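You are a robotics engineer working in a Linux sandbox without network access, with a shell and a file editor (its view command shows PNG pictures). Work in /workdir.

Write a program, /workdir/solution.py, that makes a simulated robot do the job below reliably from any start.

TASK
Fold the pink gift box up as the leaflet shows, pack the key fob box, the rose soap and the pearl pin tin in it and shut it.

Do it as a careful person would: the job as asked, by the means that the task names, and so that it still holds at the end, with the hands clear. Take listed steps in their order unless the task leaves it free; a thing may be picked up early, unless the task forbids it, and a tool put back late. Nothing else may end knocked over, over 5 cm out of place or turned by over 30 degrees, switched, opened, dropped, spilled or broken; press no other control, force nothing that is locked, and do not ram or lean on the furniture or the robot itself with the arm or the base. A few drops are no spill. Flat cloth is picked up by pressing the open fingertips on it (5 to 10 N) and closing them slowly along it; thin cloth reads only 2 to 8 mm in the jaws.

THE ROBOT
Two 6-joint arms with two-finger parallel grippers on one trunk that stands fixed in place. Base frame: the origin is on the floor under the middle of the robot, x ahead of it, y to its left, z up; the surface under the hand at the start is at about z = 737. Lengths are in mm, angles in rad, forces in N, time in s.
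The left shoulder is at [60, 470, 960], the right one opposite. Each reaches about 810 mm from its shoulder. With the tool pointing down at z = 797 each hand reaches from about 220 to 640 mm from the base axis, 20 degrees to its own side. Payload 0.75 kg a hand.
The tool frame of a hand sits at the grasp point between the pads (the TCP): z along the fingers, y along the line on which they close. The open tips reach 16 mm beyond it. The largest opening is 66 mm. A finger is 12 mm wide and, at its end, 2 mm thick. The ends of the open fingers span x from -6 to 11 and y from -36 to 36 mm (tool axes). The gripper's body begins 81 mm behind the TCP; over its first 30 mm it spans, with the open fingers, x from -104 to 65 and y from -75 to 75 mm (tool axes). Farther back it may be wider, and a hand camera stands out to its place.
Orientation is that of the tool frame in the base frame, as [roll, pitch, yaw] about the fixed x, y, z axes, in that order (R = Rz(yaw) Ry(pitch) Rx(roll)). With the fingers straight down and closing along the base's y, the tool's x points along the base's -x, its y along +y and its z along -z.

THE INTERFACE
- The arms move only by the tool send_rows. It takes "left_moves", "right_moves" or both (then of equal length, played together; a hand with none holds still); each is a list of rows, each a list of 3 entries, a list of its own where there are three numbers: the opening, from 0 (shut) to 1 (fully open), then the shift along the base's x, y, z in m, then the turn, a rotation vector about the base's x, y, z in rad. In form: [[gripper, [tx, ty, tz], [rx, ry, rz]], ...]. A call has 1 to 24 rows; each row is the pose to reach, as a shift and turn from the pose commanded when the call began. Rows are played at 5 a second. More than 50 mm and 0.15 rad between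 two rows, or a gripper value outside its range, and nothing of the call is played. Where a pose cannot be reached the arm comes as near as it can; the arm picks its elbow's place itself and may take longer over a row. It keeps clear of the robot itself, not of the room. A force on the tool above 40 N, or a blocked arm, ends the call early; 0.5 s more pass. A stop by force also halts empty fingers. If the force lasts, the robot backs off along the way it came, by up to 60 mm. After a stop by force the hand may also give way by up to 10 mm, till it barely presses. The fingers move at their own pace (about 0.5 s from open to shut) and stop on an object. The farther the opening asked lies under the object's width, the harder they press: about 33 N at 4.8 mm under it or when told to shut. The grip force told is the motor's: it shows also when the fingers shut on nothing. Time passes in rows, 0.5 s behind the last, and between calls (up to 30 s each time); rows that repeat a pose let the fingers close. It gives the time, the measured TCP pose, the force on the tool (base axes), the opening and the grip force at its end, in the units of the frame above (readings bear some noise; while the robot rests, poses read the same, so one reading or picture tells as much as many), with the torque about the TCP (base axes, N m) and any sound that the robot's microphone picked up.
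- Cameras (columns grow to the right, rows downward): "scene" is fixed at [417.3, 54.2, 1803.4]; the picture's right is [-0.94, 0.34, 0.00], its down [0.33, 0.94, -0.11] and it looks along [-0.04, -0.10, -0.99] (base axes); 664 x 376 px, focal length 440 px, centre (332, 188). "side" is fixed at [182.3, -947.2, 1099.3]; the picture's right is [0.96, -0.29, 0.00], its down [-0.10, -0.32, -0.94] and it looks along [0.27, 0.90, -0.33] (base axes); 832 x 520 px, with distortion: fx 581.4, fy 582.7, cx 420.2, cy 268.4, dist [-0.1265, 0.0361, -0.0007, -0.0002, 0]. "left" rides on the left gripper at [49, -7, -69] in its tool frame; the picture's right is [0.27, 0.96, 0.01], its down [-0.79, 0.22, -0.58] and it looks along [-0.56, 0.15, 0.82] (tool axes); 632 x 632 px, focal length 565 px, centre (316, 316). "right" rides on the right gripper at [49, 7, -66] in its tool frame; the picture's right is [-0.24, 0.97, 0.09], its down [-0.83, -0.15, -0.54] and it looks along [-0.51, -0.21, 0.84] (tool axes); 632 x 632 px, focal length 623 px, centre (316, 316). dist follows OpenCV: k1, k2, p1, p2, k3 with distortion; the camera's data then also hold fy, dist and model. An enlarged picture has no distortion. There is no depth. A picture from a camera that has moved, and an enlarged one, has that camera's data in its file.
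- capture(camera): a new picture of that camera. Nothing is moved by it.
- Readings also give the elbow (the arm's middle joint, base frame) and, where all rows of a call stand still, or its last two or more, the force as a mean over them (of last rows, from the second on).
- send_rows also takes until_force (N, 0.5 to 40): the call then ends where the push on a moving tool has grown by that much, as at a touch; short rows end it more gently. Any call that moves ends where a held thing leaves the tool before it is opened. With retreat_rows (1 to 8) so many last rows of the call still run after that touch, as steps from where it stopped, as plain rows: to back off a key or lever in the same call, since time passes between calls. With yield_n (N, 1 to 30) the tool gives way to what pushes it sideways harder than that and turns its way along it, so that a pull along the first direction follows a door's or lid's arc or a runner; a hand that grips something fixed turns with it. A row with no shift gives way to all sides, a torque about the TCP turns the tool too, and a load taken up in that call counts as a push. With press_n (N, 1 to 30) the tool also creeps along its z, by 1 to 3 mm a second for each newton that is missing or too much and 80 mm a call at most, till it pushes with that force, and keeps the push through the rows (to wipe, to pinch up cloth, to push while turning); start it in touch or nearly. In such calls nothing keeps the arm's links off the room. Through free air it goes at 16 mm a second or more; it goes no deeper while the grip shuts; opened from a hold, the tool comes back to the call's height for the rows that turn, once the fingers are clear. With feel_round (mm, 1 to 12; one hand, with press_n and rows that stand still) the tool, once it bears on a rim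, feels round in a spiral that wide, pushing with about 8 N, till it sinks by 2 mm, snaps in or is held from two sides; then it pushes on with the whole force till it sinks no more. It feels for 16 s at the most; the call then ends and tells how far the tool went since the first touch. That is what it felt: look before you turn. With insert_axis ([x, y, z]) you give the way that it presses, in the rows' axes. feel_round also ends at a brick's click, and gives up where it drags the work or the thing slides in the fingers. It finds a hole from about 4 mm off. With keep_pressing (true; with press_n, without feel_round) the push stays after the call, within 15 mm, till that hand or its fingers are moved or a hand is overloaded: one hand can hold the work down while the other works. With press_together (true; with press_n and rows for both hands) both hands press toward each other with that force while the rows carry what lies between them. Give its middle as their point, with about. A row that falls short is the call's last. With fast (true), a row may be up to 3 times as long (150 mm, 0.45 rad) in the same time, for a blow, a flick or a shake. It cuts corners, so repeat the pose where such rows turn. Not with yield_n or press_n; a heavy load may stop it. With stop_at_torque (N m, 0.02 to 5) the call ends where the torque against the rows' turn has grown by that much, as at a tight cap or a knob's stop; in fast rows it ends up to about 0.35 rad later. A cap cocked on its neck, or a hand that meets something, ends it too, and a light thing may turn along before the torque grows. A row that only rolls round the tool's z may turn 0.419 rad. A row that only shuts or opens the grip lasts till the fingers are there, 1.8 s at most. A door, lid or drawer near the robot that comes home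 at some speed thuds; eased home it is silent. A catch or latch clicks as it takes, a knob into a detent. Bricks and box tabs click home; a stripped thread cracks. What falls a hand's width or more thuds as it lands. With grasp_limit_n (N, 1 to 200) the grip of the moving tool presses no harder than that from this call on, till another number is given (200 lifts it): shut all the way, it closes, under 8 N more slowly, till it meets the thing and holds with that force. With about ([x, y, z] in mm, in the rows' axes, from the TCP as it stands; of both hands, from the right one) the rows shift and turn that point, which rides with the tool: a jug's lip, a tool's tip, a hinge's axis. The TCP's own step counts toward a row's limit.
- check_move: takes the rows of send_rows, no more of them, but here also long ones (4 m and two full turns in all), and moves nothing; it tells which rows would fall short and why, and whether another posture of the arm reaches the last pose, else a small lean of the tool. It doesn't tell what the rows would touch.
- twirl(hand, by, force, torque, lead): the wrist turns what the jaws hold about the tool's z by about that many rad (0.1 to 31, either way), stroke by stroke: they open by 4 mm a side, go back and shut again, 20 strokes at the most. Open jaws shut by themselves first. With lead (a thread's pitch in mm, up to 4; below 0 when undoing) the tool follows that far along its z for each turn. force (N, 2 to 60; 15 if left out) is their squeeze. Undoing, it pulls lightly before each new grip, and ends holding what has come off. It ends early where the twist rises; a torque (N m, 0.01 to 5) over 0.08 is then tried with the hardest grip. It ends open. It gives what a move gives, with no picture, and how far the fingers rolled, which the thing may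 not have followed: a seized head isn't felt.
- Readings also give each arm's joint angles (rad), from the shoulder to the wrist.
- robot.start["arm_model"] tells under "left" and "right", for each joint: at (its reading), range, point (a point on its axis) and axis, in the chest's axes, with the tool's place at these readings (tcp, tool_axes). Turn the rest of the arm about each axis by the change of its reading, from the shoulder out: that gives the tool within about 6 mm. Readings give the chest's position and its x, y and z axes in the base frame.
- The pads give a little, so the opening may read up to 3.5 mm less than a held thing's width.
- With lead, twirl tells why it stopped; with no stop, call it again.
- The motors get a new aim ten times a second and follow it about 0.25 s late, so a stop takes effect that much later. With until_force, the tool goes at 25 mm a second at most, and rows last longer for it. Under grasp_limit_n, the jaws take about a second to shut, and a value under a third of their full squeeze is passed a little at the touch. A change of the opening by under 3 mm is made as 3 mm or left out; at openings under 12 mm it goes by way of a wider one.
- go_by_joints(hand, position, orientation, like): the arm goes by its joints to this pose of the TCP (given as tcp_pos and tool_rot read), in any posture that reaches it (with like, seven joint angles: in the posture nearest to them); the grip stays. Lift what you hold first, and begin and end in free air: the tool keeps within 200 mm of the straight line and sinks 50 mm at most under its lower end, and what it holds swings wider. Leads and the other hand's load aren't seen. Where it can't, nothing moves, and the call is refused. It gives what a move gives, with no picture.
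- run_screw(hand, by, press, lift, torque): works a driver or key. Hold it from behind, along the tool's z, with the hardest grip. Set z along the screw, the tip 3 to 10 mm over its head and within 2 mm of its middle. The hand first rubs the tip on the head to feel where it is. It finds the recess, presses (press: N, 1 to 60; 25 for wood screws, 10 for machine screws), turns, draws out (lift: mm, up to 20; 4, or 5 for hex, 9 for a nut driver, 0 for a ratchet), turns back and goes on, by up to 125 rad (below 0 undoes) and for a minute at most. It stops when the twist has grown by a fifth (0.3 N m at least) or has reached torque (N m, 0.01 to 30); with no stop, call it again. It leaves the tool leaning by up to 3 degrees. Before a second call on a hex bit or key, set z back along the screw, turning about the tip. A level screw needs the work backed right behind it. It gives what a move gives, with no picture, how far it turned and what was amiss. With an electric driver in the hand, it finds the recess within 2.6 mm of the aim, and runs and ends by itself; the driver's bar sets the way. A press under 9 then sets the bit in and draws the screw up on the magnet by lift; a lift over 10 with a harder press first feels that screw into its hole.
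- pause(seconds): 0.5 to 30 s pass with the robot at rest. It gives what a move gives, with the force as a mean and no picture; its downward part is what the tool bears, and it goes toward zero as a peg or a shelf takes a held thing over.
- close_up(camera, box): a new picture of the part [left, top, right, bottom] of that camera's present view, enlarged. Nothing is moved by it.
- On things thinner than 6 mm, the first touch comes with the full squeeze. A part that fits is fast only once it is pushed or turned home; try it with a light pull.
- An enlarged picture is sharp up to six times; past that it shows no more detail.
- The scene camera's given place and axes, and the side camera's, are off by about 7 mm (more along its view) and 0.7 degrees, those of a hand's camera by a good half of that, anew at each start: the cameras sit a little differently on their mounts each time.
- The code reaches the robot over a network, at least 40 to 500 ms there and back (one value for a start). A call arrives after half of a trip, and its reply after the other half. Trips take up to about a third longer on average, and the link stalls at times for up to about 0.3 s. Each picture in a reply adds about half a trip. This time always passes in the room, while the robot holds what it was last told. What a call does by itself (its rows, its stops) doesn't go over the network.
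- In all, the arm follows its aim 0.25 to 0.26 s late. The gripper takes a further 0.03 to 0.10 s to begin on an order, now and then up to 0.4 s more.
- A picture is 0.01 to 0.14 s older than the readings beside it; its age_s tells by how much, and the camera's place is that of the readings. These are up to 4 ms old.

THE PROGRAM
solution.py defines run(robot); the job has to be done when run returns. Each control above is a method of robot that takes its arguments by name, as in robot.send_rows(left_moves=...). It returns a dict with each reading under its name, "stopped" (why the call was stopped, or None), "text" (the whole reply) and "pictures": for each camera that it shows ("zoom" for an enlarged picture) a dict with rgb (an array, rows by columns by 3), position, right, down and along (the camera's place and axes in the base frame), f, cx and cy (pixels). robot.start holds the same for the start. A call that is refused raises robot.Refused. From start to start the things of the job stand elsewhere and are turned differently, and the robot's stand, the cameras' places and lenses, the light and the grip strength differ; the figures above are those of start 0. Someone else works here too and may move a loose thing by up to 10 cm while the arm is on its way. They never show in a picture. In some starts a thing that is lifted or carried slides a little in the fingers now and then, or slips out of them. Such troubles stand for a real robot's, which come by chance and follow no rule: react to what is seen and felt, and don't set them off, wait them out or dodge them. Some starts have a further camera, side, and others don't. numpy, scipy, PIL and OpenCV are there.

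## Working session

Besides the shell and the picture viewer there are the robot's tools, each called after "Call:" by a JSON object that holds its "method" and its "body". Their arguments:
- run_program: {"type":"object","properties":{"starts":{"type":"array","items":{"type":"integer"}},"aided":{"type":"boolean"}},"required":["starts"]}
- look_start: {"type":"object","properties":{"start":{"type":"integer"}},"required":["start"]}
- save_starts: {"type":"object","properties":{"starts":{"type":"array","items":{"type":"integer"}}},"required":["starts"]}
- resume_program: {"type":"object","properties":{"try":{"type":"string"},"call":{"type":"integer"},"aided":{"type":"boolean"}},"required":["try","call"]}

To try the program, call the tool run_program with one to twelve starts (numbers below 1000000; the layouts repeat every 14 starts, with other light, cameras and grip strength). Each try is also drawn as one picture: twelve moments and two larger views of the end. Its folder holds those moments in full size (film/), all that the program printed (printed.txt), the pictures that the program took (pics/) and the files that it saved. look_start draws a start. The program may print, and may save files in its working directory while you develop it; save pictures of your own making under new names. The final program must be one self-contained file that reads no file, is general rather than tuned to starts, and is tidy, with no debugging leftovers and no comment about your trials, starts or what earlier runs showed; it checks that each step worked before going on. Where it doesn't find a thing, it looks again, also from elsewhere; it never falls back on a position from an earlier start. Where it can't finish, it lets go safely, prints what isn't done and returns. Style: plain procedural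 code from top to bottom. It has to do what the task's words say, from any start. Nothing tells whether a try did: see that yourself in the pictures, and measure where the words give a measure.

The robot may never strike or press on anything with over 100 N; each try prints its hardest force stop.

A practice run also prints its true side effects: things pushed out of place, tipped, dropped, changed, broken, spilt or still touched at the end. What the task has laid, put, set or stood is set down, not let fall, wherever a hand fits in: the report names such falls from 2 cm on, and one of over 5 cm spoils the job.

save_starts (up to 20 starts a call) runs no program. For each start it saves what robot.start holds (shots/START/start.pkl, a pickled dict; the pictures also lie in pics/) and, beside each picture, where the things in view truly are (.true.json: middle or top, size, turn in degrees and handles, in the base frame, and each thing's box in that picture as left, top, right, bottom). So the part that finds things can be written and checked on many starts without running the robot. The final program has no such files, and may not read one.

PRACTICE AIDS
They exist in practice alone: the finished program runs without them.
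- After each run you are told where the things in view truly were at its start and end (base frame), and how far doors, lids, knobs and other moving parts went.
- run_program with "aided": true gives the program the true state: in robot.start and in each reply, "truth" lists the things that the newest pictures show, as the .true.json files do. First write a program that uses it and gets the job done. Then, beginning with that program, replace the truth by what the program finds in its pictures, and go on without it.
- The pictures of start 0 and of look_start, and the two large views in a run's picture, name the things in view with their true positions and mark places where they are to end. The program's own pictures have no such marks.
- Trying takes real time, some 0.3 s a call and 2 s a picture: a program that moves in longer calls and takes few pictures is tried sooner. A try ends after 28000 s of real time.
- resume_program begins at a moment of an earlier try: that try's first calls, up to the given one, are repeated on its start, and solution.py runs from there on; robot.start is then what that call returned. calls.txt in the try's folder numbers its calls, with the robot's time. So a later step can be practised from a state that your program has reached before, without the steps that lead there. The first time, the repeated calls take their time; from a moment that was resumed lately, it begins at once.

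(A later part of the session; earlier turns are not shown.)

Call:
{"method": "resume_program", "body": {"try": "037_start4", "call": 111, "aided": true}}

```text
start 4: the program ran to its end; ended at 311 s after 26 calls; force stops 0; side effects: none; picture: runs/042_start4/film.png
truly, at the start (base frame, mm): pink gift box middle [395.0, -13.0, 735.0], turned -179.0 degrees; key fob box middle [404.0, 385.0, 743.0], turned 174.0 degrees; pink gift box inside top [395.0, -15.0, 737.0], turned -179.0 degrees; rose soap middle [523.0, 276.0, 743.0], turned -164.0 degrees; pearl pin tin middle [251.0, 241.0, 743.0], turned 58.0 degrees; pink gift box right side middle [282.0, -16.0, 735.0], turned to -0.0 degrees (shut 90.0, open 0.0); pink gift box front wall middle [393.0, 95.0, 735.0], turned to -0.0 degrees (shut 90.0, open 0.0); pink gift box right front ear middle [280.0, 92.0, 735.0], turned to -0.0 degrees (shut 90.0, open 0.0); pink gift box wall top middle [392.0, 125.0, 735.0], turned to -0.0 degrees (shut 90.0, open 0.0); pink gift box back wall middle [397.0, -121.0, 735.0], turned to -0.0 degrees (shut 90.0, open 0.0); pink gift box inner wall middle [391.0, 154.0, 735.0], turned to -0.0 degrees (shut 90.0, open 0.0); pink gift box right back ear middle [284.0, -123.0, 735.0], turned to 0.0 degrees (shut 90.0, open 0.0); pink gift box left side middle [508.0, -11.0, 735.0], turned to -0.0 degrees (shut 90.0, open 0.0); pink gift box left front ear middle [506.0, 97.0, 735.0], turned to -0.0 degrees (shut 90.0, open 0.0); pink gift box left back ear middle [510.0, -118.0, 735.0], turned to 0.0 degrees (shut 90.0, open 0.0); pink gift box lid middle [399.0, -224.0, 735.0], turned to 0.0 degrees (shut 90.0, open 0.0)
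truly, at the end (base frame, mm): pink gift box middle [368.0, -7.0, 735.0], turned 179.0 degrees; key fob box middle [404.0, 385.0, 743.0], turned 174.0 degrees; pink gift box inside top [367.0, -9.0, 737.0], turned 179.0 degrees; rose soap middle [523.0, 276.0, 743.0], turned -164.0 degrees; pearl pin tin middle [251.0, 241.0, 743.0], turned 58.0 degrees; grey plug middle [339.0, -504.0, 740.0], turned 1.0 degrees
truly, parts that move: pink gift box right side turns from 90 (shut) to 0 (open) degrees: -0 at the start, -0 to 148.7 on the way, 83.7 at the end; pink gift box front wall turns from 90 (shut) to 0 (open) degrees: -0 at the start, -0 to 0.5 on the way, -0 at the end; pink gift box right front ear turns from 90 (shut) to 0 (open) degrees: -0 at the start, -27.4 to -0 on the way, -10.8 at the end; pink gift box wall top turns from 90 (shut) to 0 (open) degrees: -0 at the start, -0.1 to 0.3 on the way, 0.3 at the end; pink gift box back wall turns from 90 (shut) to 0 (open) degrees: -0 at the start, -0.2 to -0 on the way, -0 at the end; pink gift box inner wall turns from 90 (shut) to 0 (open) degrees: -0 at the start, -0 to 0.1 on the way, 0.1 at the end; pink gift box right back ear turns from 90 (shut) to 0 (open) degrees: 0 at the start, -27.6 to 0 on the way, -10.9 at the end; pink gift box left side turns from 90 (shut) to 0 (open) degrees: -0 at the start, -0 to 146.4 on the way, 83.2 at the end
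[120] 120 Ls=63.2 Rs=115.6 Rw=1.4 box[-1.  1.] 0 t0 | r [70.4 22.9 41.8] e[ 2.4 -2.1  1.3] F[6. 5. 2.]
[121] 150 Ls=63.2 Rs=140.2 Rfe=-5.9 Rbe=-5.1 Rw=1.4 box[-1.  1.] 0 t0 | r [56.6 22.8 29.9] e[ 5.6 -2.2  3.8] F[ 9. 11. 14.]
[122] end Ls=63.2 Rs=145.2 Rfe=-16.3 Rbe=-16.3 Rw~1.4 box[-1.  0.] -0 t0 | r [54.4 20.7 26.6] e[ 8.5 -4.3 10.6] F[13. 14. 25.]
[123] pressed Ls=63.2 Rs=148.3 Rfe=-25.8 Rbe=-26.0 Rw~1.4 box[-1.  0.] -0 t0 | r [53.6 20.9 24.8] e[ 7.7 -4.1  8.8] F[ 3.  1. 24.]
[125] done Ls=63.2 Rs=83.7 Rfe=-10.8 Rbe=-10.9 Rw=1.4 box[-1.  0.] -0 t0
[128] 120 Ls=119.2 Rs=83.7 Rfe=-10.8 Rbe=-10.9 Rw~1.4 box[0. 0.] 0 t0 | r [-70.5  29.5  38.5] e[-2.5  4.5 -2. ] F[-10.  -6.   1.]
[129] 150 Ls=139.2 Rs=83.7 Lfe=-5.1 Rfe=-10.8 Lbe=-4.7 Rbe=-10.9 Rw~1.4 box[0. 0.] 0 t0 | r [-61.9  30.3  28.2] e[-10.9   5.3   2.1] F[-10.  -5.   8.]
[130] end Ls=142.2 Rs=83.7 Lfe=-10.8 Rfe=-10.8 Lbe=-10.9 Rbe=-10.9 Rw~1.4 box[0. 0.] 0 t0 | r [-63.   29.5  24.5] e[-18.6   4.5  13.6] F[-6. -1. 16.]
[131] pressed Ls=145.9 Rs=83.7 Lfe=-19.2 Rfe=-10.8 Lbe=-19.4 Rbe=-10.9 Rw~1.4 box[0. 0.] 0 t0 | r [-61.3  29.7  23. ] e[-16.9   4.7  12.1] F[-9. -5. 21.]
[133] done Ls=83.2 Rs=83.7 Lfe=-7.7 Rfe=-10.8 Lbe=-7.8 Rbe=-10.9 Rw~1.4 box[2. 1.] -1 t0
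[137] end Ls~83.2 Rs~83.7 Lfe~-7.7 Rfe~-10.8 Lbe~-7.8 Rbe~-10.9 Rw~1.4 box[-1. -0.] 0 t0
[367.7  -8.8 735.1 538.9]
SAVED sides call 137
```

```bash
cd /workdir && ls . src exp runs | head -150 && cat mk.sh last.sh && wc -l src/*
```

```text
.:
L.py
__pycache__
a1.py
a2.py
a3.py
exp
geo.py
last.sh
lay.py
mk.sh
pics
runs
sheet.py
shots
solution.py
src
start0
tab.py
util.py
v

exp:
e1.py
e10.py
e11.py
e12.py
e13.py
e14.py
e15.py
e16.py
e17.py
e18.py
e19.py
e2.py
e20.py
e21.py
e22.py
e23.py
e3.py
e4.py
e5.py
e6.py
e7.py
e8.py
e9.py

runs:
002_start0
003_start4
004_start0
005_start17
005_start4
006_start6
007_start6
008_start6
009_start0
010_start0
011_start0
012_start0
013_start0
014_start0
015_start0
016_start0
017_start0
018_start0
019_start0
020_start0
021_start0
022_start0
023_start0
024_start0
025_start0
026_start0
027_start4
028_start4
029_start4
030_start4
031_start4
032_start4
033_start4
034_start4
035_start4
036_start4
037_start4
038_start4
039_start4
040_start4
041_start4
042_start4

src:
a_head.py
b_arm.py
c_see.py
d_cal.py
f_fold.py
kin.py
lib0.py
vis0.py
z_dev.py
#!/bin/bash
# usage: mk.sh exp/file.py [state file]
cat src/[a-y]_*.py src/z_dev.py > L.py
cp L.py solution.py
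if [ -n "$2" ]; then echo "STATE = '$(cat $2)'" >> solution.py; fi
cat $1 >> solution.py
python3 -m py_compile solution.py
#!/bin/bash
cat $(ls -d runs/* | tail -1)/printed.txt | cut -c1-${1:-190}
   45 src/a_head.py
  210 src/b_arm.py
   81 src/c_see.py
  173 src/d_cal.py
  213 src/f_fold.py
   50 src/kin.py
   75 src/lib0.py
   60 src/vis0.py
  113 src/z_dev.py
 1020 total
```

```bash
cd /workdir && cat src/a_head.py src/b_arm.py
```

```text
"""Fold the pink mailer box, pack the three gifts and shut it."""
import re

import cv2
import numpy as np
from scipy.optimize import least_squares
from scipy.spatial.transform import Rotation

HANDS = ('left', 'right')
OTHER = {'left': 'right', 'right': 'left'}
X, Y, Z = np.eye(3)

# What the program knows at the moment: readings, commands, calibration, box.
S = {}


# ---------------------------------------------------------------- geometry

def unit(v):
    return np.asarray(v, float) / np.linalg.norm(v)


def rot(v):
    return cv2.Rodrigues(np.asarray(v, float))[0]


def rvec(R):
    return Rotation.from_matrix(R).as_rotvec()


def turn(axis, degrees):
    return rot(np.radians(degrees) * np.asarray(axis, float))


def cross(a, b):
    return np.array([a[1] * b[2] - a[2] * b[1], a[2] * b[0] - a[0] * b[2], a[0] * b[1] - a[1] * b[0]])


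def frame(z, x):
    """Tool axes with the fingers along z and the tool's x as near to x as can be."""
    z = unit(z)
    x = unit(x - z * (z @ x))
    return np.column_stack([x, cross(z, x), z])


# ---------------------------------------------------------------- the arms

MIRROR = {'left': -1.0, 'right': 1.0}
SHOULDER = {'left': np.array([60.0, 470.0, 960.0]), 'right': np.array([60.0, -470.0, 960.0])}
UPPER, BEND, FORE, WRIST = 305.85, 0.1960, 300.0, 199.8
FLANGE = np.array([[0.0, 0.0, 1.0], [0.0, 1.0, 0.0], [-1.0, 0.0, 0.0]])
TIP = np.array([3.0, 0.0, 15.0])  # middle of the fingers' ends, in tool axes
OPENING = 66.0
# How far friction lets each joint trail its command, and how far it sags per N m.
SLACK = np.radians([0.13, 0.72, 0.38, 0.14, 0.18, 0.15])
SAG = np.radians([0.0, 0.125, 0.14, 0.6, 0.28, 2.0])
STIFFNESS = np.array([100.0, 265.0, 227.0, 78.0, 37.0, 10.4])  # N m per rad


def fk(h, q):
    """TCP and tool axes for six joint angles."""
    R = rot(MIRROR[h] * q[0] * Z)
    p = SHOULDER[h] + R @ rot((q[1] + BEND) * Y)[:, 2] * UPPER
    R = R @ rot((q[1] + q[2] - np.pi / 2) * Y)
    p = p + R[:, 0] * FORE
    R = R @ rot(MIRROR[h] * q[3] * X) @ rot(q[4] * Y) @ rot(MIRROR[h] * q[5] * X)
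    return p + R[:, 0] * WRIST, R @ FLANGE


def ik(h, p, R):
    """Joint angles, elbow up, for a pose of the TCP."""
    m = MIRROR[h]
    w = p - WRIST * R[:, 2] - SHOULDER[h]
    d = np.clip(np.linalg.norm(w), 50, UPPER + FORE - 0.01)
    yaw = np.arctan2(w[1], w[0])
    lean = np.arctan2(np.hypot(w[0], w[1]), w[2]) - np.arccos((UPPER**2 + d**2 - FORE**2) / (2 * UPPER * d)) - BEND
    elbow = np.pi - np.arccos((UPPER**2 + FORE**2 - d**2) / (2 * UPPER * FORE)) + BEND
    M = (rot(yaw * Z) @ rot((lean + elbow - np.pi / 2) * Y)).T @ R @ FLANGE.T
    return np.array([m * yaw, lean, elbow, m * np.arctan2(M[1, 0], -M[2, 0]),
                     np.arccos(np.clip(M[0, 0], -1, 1)), m * np.arctan2(M[0, 1], M[0, 2])])


def sag(h, q):
    """How far the arm's weight turns each joint past its command."""
    def energy(q):
        p, R = fk(h, q)
        return 9.81e-3 * (1.35 * p[2] - 193.4 * R[2, 2] - 9 * R[2, 0] + 260 * np.cos(q[1] + BEND))
    here = energy(q)
    return SAG * np.array([0.0] + [(here - energy(q + 1e-4 * e)) / 1e-4 for e in np.eye(6)[1:]])


def read_pose(h, reply=None):
    reply = reply or S['reply']
    return np.array(reply[h + '_tcp_pos'], float), Rotation.from_euler('xyz', reply[h + '_tool_rot']).as_matrix()


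def tip_pose(h, q):
    """True place of the fingertips, and the tool's axes, at these joint readings."""
    p, R = fk(h, q + S['offset'][h])
    return p + R @ TIP, R


def tip_joints(h, tip, R, force=None):
    """Joint readings for a fingertip pose; with a force, the aim that makes the tips press so there."""
    q = ik(h, tip - R @ TIP, R) - S['offset'][h]
    if force is None or not np.any(force):
        return q
    here = tip_pose(h, q)[0]
    levers = np.array([tip_pose(h, q + 1e-4 * e)[0] - here for e in np.eye(6)]) * 10
    return q + levers @ force / STIFFNESS


def tip_now(h):
    return tip_pose(h, ik(h, *read_pose(h)))[0]


def aim(h):
    """The fingertip pose that the hand was last sent to."""
    return S['goal'][h][:2]


def take_over(h):
    """Make the hand's present pose the one that further moves begin from."""
    q = ik(h, *read_pose(h))
    S['aim'][h], S['drag'][h], S['bias'][h] = q, np.zeros(6), np.zeros(6)
    S['command'][h] = fk(h, q - 0.5 * sag(h, q))
    S['goal'][h] = tip_pose(h, q) + (np.zeros(3),)


def begin(robot):
    S.clear()
    S.update(robot=robot, reply=robot.start, aim={}, goal={}, drag={}, bias={}, command={}, mount={}, fingers={},
             offset={h: np.zeros(6) for h in HANDS}, grip={h: 1.0 for h in HANDS})
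    for h in HANDS:
        take_over(h)


def commands(h, path):
    """Poses to command so that the soft joints follow the path of (joints, grip, whether it bears down)."""
    out = []
    for q, grip, load in path:
        S['drag'][h] = np.clip(S['drag'][h] + (q - S['aim'][h]) / 6e-4, -1, 1)
        if load:
            S['drag'][h][1] = 1
        S['aim'][h], S['grip'][h] = q, grip
        out.append(fk(h, q - sag(h, q) + SLACK * S['drag'][h] - S['bias'][h]) + (grip,))
    return out


def split_long_rows(poses):
    """Put rows in between wherever a step is longer than the robot takes."""
    last = dict(S['command'])
    out = {h: [] for h in poses}
    for row in zip(*poses.values()):
        steps = [(p - last[h][0], rvec(R @ last[h][1].T)) for h, (p, R, _) in zip(poses, row)]
        n = 1 + int(max(max(np.linalg.norm(d) / 48, np.linalg.norm(w) / 0.145) for d, w in steps))
        for h, (p, R, grip), (d, w) in zip(poses, row, steps):
            out[h] += [(last[h][0] + d * k / n, rot(w * k / n) @ last[h][1], grip) for k in range(1, n + 1)]
            last[h] = p, R
    return out


def drive(paths, free, rest=1, **options):
    """Play paths of (joints, grip). Hands named in free end in the air: their miss is learnt."""
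    n = max(len(path) for path in paths.values()) + rest
    poses = split_long_rows({h: commands(h, (path + path[-1:] * n)[:n]) for h, path in paths.items()})
    done = 0
    while done < len(next(iter(poses.values()))):
        for h in poses:
            p0, R0 = S['command'][h]
            part = poses[h][done:done + 20]
            options[h + '_moves'] = [[float(g), ((p - p0) / 1000).tolist(), rvec(R @ R0.T).tolist()] for p, R, g in part]
            S['command'][h] = part[-1][:2]
        S['reply'] = S['robot'].send_rows(**options)
        stopped = S['reply']['stopped'] or ''
        short = [float(mm) + 50 * float(rad) for mm, rad in re.findall(r'short by ([\d.]+) mm and ([\d.]+)', S['reply']['text'])]
        if 'left the tool' in stopped:
            S['command'].update({h: read_pose(h) for h in poses})
            done += int(re.search(r'row (\d+)', stopped + 'row 20')[1])
        elif stopped or max(short, default=0) > 6:
            for h in poses:
                take_over(h)
            raise RuntimeError('a move was stopped: %s' % (stopped or 'out of reach'))
        else:
            done += 20
    for h in free:
        S['bias'][h] = S['bias'][h] + 0.8 * (ik(h, *read_pose(h)) - S['aim'][h])


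def to(tip=None, axes=None, grip=None, force=(0, 0, 0)):
    """A way point; what is left out stays as it is, but for the force."""
    return tip, axes, grip, np.array(force, float)


def line(h, points, speed):
    """Path of (joints, grip) along straight lines through way points, or through places of the tips."""
    (p0, R0, f0), grip = S['goal'][h], S['grip'][h]
    path = []
    for point in points:
        p, R, g, f = point if isinstance(point, tuple) else to(point)
        p, R, grip = p0 if p is None else p, R0 if R is None else R, grip if g is None else g
        w = rvec(R @ R0.T)
        n = 1 + int(max(np.linalg.norm(p - p0) * 5 / speed, np.linalg.norm(w) / 0.13, np.linalg.norm(f - f0) / 6))
        for t in np.arange(1, n + 1) / n:
            path.append((tip_joints(h, p0 + (p - p0) * t, rot(w * t) @ R0, f0 + (f - f0) * t), grip, f[2] < 0))
        p0, R0, f0 = S['goal'][h] = p, R, f
    return path


def move(h, *points, speed=160):
    """Move a hand through the air."""
    drive({h: line(h, points, speed)}, free=[h], rest=2)


def push(h, *points, speed=50, **options):
    """Move a hand that is, or comes, in touch with something."""
    drive({h: line(h, points, speed)}, free=[], **options)


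def swing(goals, grip=None):
    """Take hands by their joints to poses (tip, axes) in the free air."""
    paths = {}
    for h, (tip, R) in goals.items():
        q0, q1 = S['aim'][h], tip_joints(h, tip, R)
        n = 2 + int(max(np.linalg.norm(tip - aim(h)[0]) / 38, np.abs(q1 - q0).max() / 0.12))
        paths[h] = [(q0 + (q1 - q0) * k / n, S['grip'][h] if grip is None else grip, False) for k in range(1, n + 1)]
        S['goal'][h] = tip, R, np.zeros(3)
    drive(paths, free=list(goals), rest=3)


def heading(h, p):
    """Level direction from a shoulder to a point."""
    return unit((p - SHOULDER[h]) * [1, 1, 0])


def park(*hands):
    """Take hands up and aside, out of the scene camera's view of the work."""
    places = {h: SHOULDER[h] + [230, -150 * MIRROR[h], 90] for h in hands}
    swing({h: (p, frame(-Z, -heading(h, p))) for h, p in places.items()})


def strain(h, tip, R):
    """0 for a pose that the arm takes with ease, over 1 for one that it should not be sent to."""
    q = np.degrees(tip_joints(h, tip, R))
    return max(0, (75 - q[2]) / 40, (q[2] - 150) / 18, (q[1] - 48) / 19, (40 - q[4]) / 24, (q[4] - 105) / 16,
               (abs(q[3]) - 90) / 50, (abs(q[5]) - 145) / 24)



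def together(speed=50, **points):
    """Move both hands at once, each through its own way points, so that they end together."""
    paths = {h: line(h, points[h], speed) for h in points}
    n = max(len(path) for path in paths.values())
    drive({h: [path[k * len(path) // n] for k in range(n)] for h, path in paths.items()}, free=[])
```

```bash
cd /workdir && cat src/f_fold.py src/z_dev.py
```

```text
# ---------------------------------------------------------------- folding

def width(h):
    return S['reply'][h + '_gripper_width']


def friction(h, tip, R):
    """How much the joints' friction adds to the force that a hand reads when it presses down."""
    return np.abs(tip_joints(h, tip + Z, R) - tip_joints(h, tip, R)) @ (SLACK * STIFFNESS) * 1000


def easy_axes(h, places, across=None):
    """Axes, as upright as the reach allows, in which a hand gets to all these places."""
    out = heading(h, np.mean(places, axis=0))
    choices = []
    for lean in np.arange(0, 1.01, 0.1):
        for x in [-out] if across is None else [cross(across, Z), cross(Z, across)]:
            R = frame(lean * out - Z, x)
            choices.append((max(strain(h, p, R) for p in places) + lean / 2, R))
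    return min(choices, key=lambda c: c[0])[1]


def hover(h, tip, R, grip, height=90):
    """Bring the fingers to a height over a place, rising first if they are low."""
    level = max(tip[2] + height, S['pose'][2] + 90)
    if aim(h)[0][2] < level - 15:
        move(h, np.r_[aim(h)[0][:2], level])
    swing({h: (np.r_[tip[:2], level], R)}, grip)


def slide_blank(goal, spots):
    """Press on the flat blank with both hands and draw it to another pose."""
    change = goal - S['pose']
    change[3] = (change[3] + 180) % 360 - 180
    steps = np.linspace(0, 1, 3 + int(max(np.linalg.norm(change[:2]) / 6, abs(change[3]) / 2)))
    paths = {h: [at(*spots[h], CARD, pose=S['pose'] + t * change) for t in steps] for h in HANDS}
    for h, path in paths.items():
        hover(h, path[0], easy_axes(h, path), 0)
        move(h, path[0] + 12 * Z)
    together(**{h: [paths[h][0], to(force=-7 * Z)] for h in HANDS})
    together(150, **{h: [to(p, force=-7 * Z) for p in paths[h]] for h in HANDS})
    together(**{h: [to(), tip_now(h) + 10 * Z] for h in HANDS})
    S['pose'] = goal


def rocking_axes(h, hinge, out, leans):
    """Axes of a hand that straddles a crease, tilted along it as little as the reach allows."""
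    crease = cross(out, Z)
    choices = []
    for tilt in np.radians(np.arange(-30, 31, 5)):
        for x in (crease, -crease):
            R = frame(np.sin(tilt) * crease - np.cos(tilt) * Z, x)
            worst = max(strain(h, hinge + turn(crease, a) @ (25 * out), turn(crease, a) @ R) for a in leans)
            choices.append((2 * worst**2 + abs(tilt) + 0.3 * (x @ heading(h, hinge)), R))
    return min(choices, key=lambda c: c[0])[1]


def raise_flap(h, hinge, out, length, R, resting=0):
    """Raise a flap with one hand, crease it past upright, and end holding it upright.

    One finger stands on the card inside the crease, the other squeezes the flap's cut edge, and the
    hand rocks on the first. Each rock leaves the flap resting higher, till the fingers shut on its faces."""
    crease, press = cross(out, Z), min(18, 25 - friction(h, hinge, R))
    hinge = foot = hinge + (CARD + 5 * abs(R[2, 0])) * Z

    def rocked(a, gap, force, grip=None, height=0):
        return to(foot + height * Z + turn(crease, a) @ out * gap / 2, turn(crease, a) @ R, grip, -force * Z)

    def drift(a):
        return out * ((tip_now(h) - foot) @ out - width(h) / 2 * np.cos(np.radians(a)))
    for stroke in range(9):
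        reach = length * np.cos(np.radians(resting))
        foot, force = hinge - min(61 - reach, 16) * out, press if resting < 15 else min(press, 13)
        if stroke == 0:
            hover(h, *rocked(-2, OPENING, 0)[:2], 1)
            move(h, rocked(-2, OPENING, 0, height=25))
        move(h, rocked(-2, OPENING, 0, height=9))
        if resting > 31:
            break
        push(h, rocked(-2, OPENING, 0), rocked(-2, OPENING, force))
        push(h, rocked(-2, OPENING - 4, force, (reach - 12) / OPENING), rest=5, grasp_limit_n=14)
        tr('shut %.0f' % resting + G(h), h)  # DEV
        foot = foot + drift(0)
        inside, before, last = width(h) + 1 - reach, resting, 0
        while last < 40 and width(h) > reach - 8 and inside > 1:
            last += 8.4
            push(h, *[rocked(a, width(h) - 4, force - a / 12) for a in np.linspace(last - 7, last, 4)], grasp_limit_n=14 + last / 100)
            if width(h) > reach - 8 or before > 20:
                resting = max(resting, 0.55 * (last + before) - 3, 32 * (width(h) < reach - 8))
        tr('rocked %d' % last + G(h), h)  # DEV
        foot = foot + drift(last)
        hinge = foot + max(inside - 2, -4) * out
        push(h, rocked(last, width(h), 5), rocked(last, OPENING, 5, 1), *[rocked(a, OPENING, 5) for a in np.arange(last, -2, -5)],
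             rocked(-2, OPENING, 0, height=9))
    else:
        raise RuntimeError('the flap slips from the fingers')
    push(h, rocked(-2, OPENING, 0), *[rocked(-2, gap + 6, 6, gap / OPENING) for gap in np.linspace(60, 0, 10)], rest=3, grasp_limit_n=25)
    tr('pinch' + G(h), h)  # DEV
    if width(h) > 12:
        raise RuntimeError('the flap does not come up')
    foot = foot + drift(0)
    push(h, *[rocked(a, CARD, 1) for a in range(0, 40, 3)], grasp_limit_n=200)
    tr('over' + G(h), h)  # DEV
    push(h, *[rocked(a, CARD, 0) for a in np.linspace(39, -5, 8)])


def let_go(h, opening=0.7, rise=75):
    push(h, to(grip=opening), to(), to(), aim(h)[0] + rise * Z, speed=120, grasp_limit_n=200)


def hold_down(h, place, across, force=10, opening=1.0, lean=20):
    """Press the card on the table with both fingertips of a hand."""
    out = heading(h, place)
    crease = cross(across, Z)
    R = easy_across(h, place, across, lean)
    tip = place + 5 * abs(R[2, 0]) * Z
    hover(h, tip, R, opening)
    move(h, tip + 12 * Z)
    push(h, tip, to(force=-force * Z))


def easy_across(h, place, across, lean=20):
    along = cross(across, Z)
    along = along * np.sign(along @ heading(h, place))
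    choices = []
    for tilt in np.radians(np.arange(0, 41, 5)):
        R = frame(np.sin(tilt) * along - np.cos(tilt) * Z, along)
        choices.append((2 * strain(h, place, R)**2 + abs(tilt - np.radians(lean)) + 0.0, R))
        R = frame(np.sin(tilt) * along - np.cos(tilt) * Z, -along)
        choices.append((2 * strain(h, place, R)**2 + abs(tilt - np.radians(lean)) + 0.2, R))
    return min(choices, key=lambda c: c[0])[1]


def fold_ear(h, sx, sy, angle=155):
    """Pinch an ear from above and twist it round its crease into the box."""
    hinge, spin = at(86.5 * sx, 78.3 * sy, 30), sx * sy
    choices = []
    for lean in np.arange(0, 0.4, 0.05):
        for flip in (1, -1):
            tilt = turn(cross(heading(h, hinge), Z), np.degrees(lean))
            R = frame(-Z, way(0, sy * flip))
            path = [(hinge + turn(Z, spin * a) @ way(0, 34 * sy), tilt @ turn(Z, spin * a) @ R) for a in np.linspace(0, angle, 24)]
            choices.append((2 * max(strain(h, *p) for p in path[::3])**2 + 2 * lean + max(np.abs(np.diff([tip_joints(h, *p)[5] for p in path]))), path))
    path = min(choices, key=lambda c: c[0])[1]
    tip, R = path[0]
    qs(h, *path[0]); qs(h, *path[-1])  # DEV
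    hover(h, tip + way(17 * sx, 0), R, 0.6, height=60)
    move(h, tip + way(17 * sx, 0))
    push(h, to(grip=0), rest=3, grasp_limit_n=200)
    push(h, tip)
    tr('pinched' + G(h), h)  # DEV
    push(h, *[to(*p) for p in path[1:12]], speed=100)
    tr('half' + G(h), h)  # DEV
    push(h, *[to(*p) for p in path[12:]], speed=100)
    tr('twisted' + G(h), h); side(hinge)  # DEV
    push(h, *[to(*p) for p in path[:11:-1]], speed=100)
    let_go(h, 0.5, 60)


def polar(r, a):
    return r * np.array([np.cos(np.radians(a)), np.sin(np.radians(a))])


def press_over(h, hinge, out, length, R, angle, force):
    """Push a standing flap right over and press it down, so that it springs back only to upright."""
    def finger(a, sideways, down):
        x, z = polar(length - 10, a) + polar(2, a - 90)
        return to(hinge + (x - 8) * out + (z + 1.5) * Z, R, 16 / OPENING, -sideways * out - down * Z)
    start = hinge + (length * 0.5 + 25) * out + (length - 22) * Z
    hover(h, start, R, 0, height=55)
    move(h, start)
    def finger(a, sideways, down):
        x, z = polar(length - 10, a) + polar(3.5, a - 90)
        return to(hinge + x * out + (z + 1.5) * Z, R, 0, -sideways * out - down * Z)
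    push(h, *[finger(*step) for step in ((65, 0, 0), (85, 1, 0), (105, 2, 0), (120, 2, 0))])
    tr('120', h)  # DEV
    push(h, *[finger(*step) for step in ((135, 2, 2), (150, 1, 3))])
    tr('150', h)  # DEV
    push(h, finger(angle, 0, 4))
    tr('end', h)  # DEV
    push(h, finger(angle, 0, force))
    tr('pressed', h); side(hinge)  # DEV
    push(h, *[finger(a, 0, 0) for a in (150, 130, 110, 90, 80)], finger(80, 0, 0)[0] + 40 * Z, speed=100)


def roll_front(h, R):
    """Push the front wall up, and roll its inner wall over the ears till the tabs are in their slots."""
    crease = cross(way(0, -1), Z)

    def finger(place, lean, gap, force=0):
        tilt = turn(crease, lean)
        return to(at(0, *place) + tilt @ way(0, -gap / 2), tilt @ R, gap / OPENING, -force * Z)

    def on_wall(wall, r):
        return [-81.6, 1.5] + polar(r, 180 - wall)

    def on_inner(wall, slope, r=40):
        return on_wall(wall, 59) + polar(r, slope) + polar(2, slope + 90)
    push(h, *[finger(on_wall(a, 59) + [0, 5], a / 5, 0) for a in range(0, 66, 8)])
    tr('lifted', h)  # DEV
    push(h, to(grip=0.6), to(), finger([-115, 110], 0, 40), finger([-150, 110], -25, 0), finger([-160, 20], -33, 0), speed=120)
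    tr('free', h); side(at(0, -100, 40))  # DEV
    push(h, *[finger(on_wall(a, 46), -33, 0) for a in range(22, 95, 10)])
    tr('up', h)  # DEV
    push(h, finger(on_wall(55, 46), -33, 0), finger(on_wall(33, 50), -33, 0), finger(on_wall(33, 75), -30, 0), finger(on_inner(35, 90), -25, 0), speed=100)
    hold_down(OTHER[h], at(0, 100, CARD), way(1, 0), 8, 0.2, 30)
    S['pose'] = true_pose(); tr('rest')  # DEV
    save('up')  # DEV
    for group in (((45, 70, -25, 0), (60, 42, -20, 10), (72, 18, -15, 35), (80, 0, -10, 60)), ((84, -20, -10, 56), (87, -35, -8, 48)), ((90, -50, -4, 37), (90, -65, 0, 26)), ((90, -80, 4, 14),)):
        push(h, *[finger(on_inner(wall, slope), lean, gap, 5 * (slope < 20)) for wall, slope, lean, gap in group])
        tr('roll' + G(h), h); side(at(0, -100, 40))  # DEV
    push(h, to(grip=0, force=-5 * Z), rest=4)
    tr('pinch' + G(h), h)  # DEV
# ---------------------------------------------------------------- DEV helpers
import pickle, base64, zlib, re
np.set_printoptions(suppress=True, precision=1, linewidth=170)
T = {}
SHORT = {'left side': 'Ls', 'right side': 'Rs', 'left front ear': 'Lfe', 'right front ear': 'Rfe', 'left back ear': 'Lbe', 'right back ear': 'Rbe',
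         'front wall': 'fw', 'wall top': 'top', 'inner wall': 'in', 'back wall': 'bw', 'lid': 'lid', 'left lid wing': 'Lw', 'right lid wing': 'Rw', 'lid flap': 'flap'}


class Spy:
    def __init__(self, robot, n=0):
        self.r = robot; self.n = n; self.start = robot.start; self.Refused = robot.Refused; self.eat(robot.start)
    def eat(self, r):
        if r.get('truth') is not None:
            T['fresh'] = set()
            for x in r['truth']:
                k = x['name'].replace('pink gift box ', ''); T[k] = x; T['fresh'].add(k)
        for l in r.get('text', '').split('\n'):
            if l and not re.match(r'(time|left_|right_|chest|left joints|right joints)', l) and 'pictures' in r and not r['pictures']: print('   [%d] %s' % (self.n, l[:200]))
    def __getattr__(self, k):
        def f(**kw):
            self.n += 1
            r = getattr(self.r, k)(**kw); self.eat(r)
            if 'short by' in r.get('text', ''): print([(m, [(round(g, 2), (np.array(t) * 1000).round(1).tolist(), np.round(w, 3).tolist()) for g, t, w in kw[m][:3]]) for m in kw if 'moves' in m], r['right_joint angles'])
            return r
        return f


def true_pose():
    b = T['pink gift box']
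    t0, e0 = S['t0'], S['e0']
    sp = turn(Z, e0[3] - t0[3])
    return np.r_[(e0[:3] + sp @ (np.array(b['centre']) - t0[:3]))[:2], e0[2], b['yaw'] + e0[3] - t0[3]]


def local(p):
    return (p - S['pose'][:3]) @ turn(Z, S['pose'][3])


def tr(tag='', *hands):
    s = ''
    if 'pink gift box' in T:
        s = ' '.join('%s%s%.1f' % (v, '=' if k in T['fresh'] else '~', T[k]['now']) for k, v in SHORT.items() if k in T and abs(T[k]['now']) >= 1)
        if 't0' in S:
            p = true_pose(); s += ' box%s %.0f t%s' % (local(p[:3])[:2].round(0), (p[3] - S['pose'][3] + 180) % 360 - 180, T['pink gift box']['tilt'])
    for h in hands:
        s += ' | %s %s e%s F%s' % (h[0], local(tip_now(h)), local(tip_now(h)) - local(aim(h)[0]), (np.array(S['reply'][h + '_contact_force']) @ turn(Z, S['pose'][3])).round(0))
    print('[%d]' % S['robot'].n, tag, s)


def save(name):
    d = {k: v for k, v in S.items() if k not in ('robot', 'reply')}
    d['T'] = T; d['n'] = S['robot'].n
    d['reply'] = {k: v for k, v in S['reply'].items() if k != 'pictures'}
    open(name + '.state', 'w').write(base64.b64encode(zlib.compress(pickle.dumps(d))).decode())
    print('SAVED', name, 'call', d['n'])


def restore(robot):
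    d = pickle.loads(zlib.decompress(base64.b64decode(STATE)))
    T.update(d.pop('T')); S.update(d); S['robot'] = Spy(robot, d['n'])
    S.setdefault('goal', {h: tip_pose(h, S['aim'][h]) + (np.zeros(3),) for h in HANDS})


def dev_begin(robot):
    robot = Spy(robot)
    begin(robot)
    w = view_of(robot.start, 'scene'); w['rgb'] = np.zeros(w['rgb'].shape, np.uint8); S['whole'] = w
    if 'side' in robot.start['pictures']:
        w = view_of(robot.start, 'side'); w['rgb'] = None; w['hidden'] = None; S['sidecam'] = w
    return robot


def mark_truth():
    if 'pink gift box' in T:
        b = T['pink gift box']
        S['t0'], S['e0'] = np.r_[b['centre'], b['yaw']], S['pose'].copy()
        print('pose', S['pose'], 'true', S['t0'], b['foot_top_z'])


def side(p=None, r=130):
    p = at(0, 0, 40) if p is None else p
    v = S['sidecam']; uv = project(v, p); w = r * v['f'] / np.linalg.norm(p - v['place'])
    S['robot'].close_up(camera='side', box=[int(max(0, uv[0] - w * 1.6)), int(max(0, uv[1] - w)), int(min(832, uv[0] + w * 1.6)), int(min(520, uv[1] + w))])


def top(p=None, r=130):
    p = at(0, 0, 40) if p is None else p
    scene_view([p + r * d for d in (X, -X, Y, -Y)])


def load(path):
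    d = pickle.loads(zlib.decompress(base64.b64decode(open(path).read())))
    T.update(d.pop('T')); S.update(d)


def qs(h, p, R):
    print('   q', h, np.degrees(tip_joints(h, p, R)).round(0), 'strain %.2f' % strain(h, p, R))


def G(h):
    return ' %.1f/%.0f' % (S['reply'][h + '_gripper_width'], S['reply'][h + '_grasp_force'])


def prologue(robot):
    robot = dev_begin(robot)
    S['scene'] = np.zeros(6)
    park(*HANDS)
    S['pose'], view = find_blank(737)
    calibrate(S['pose'], view)
    x, f, n = S.pop('debug'); print(n, np.abs(f).max())
    mark_truth(); save('cal')
```

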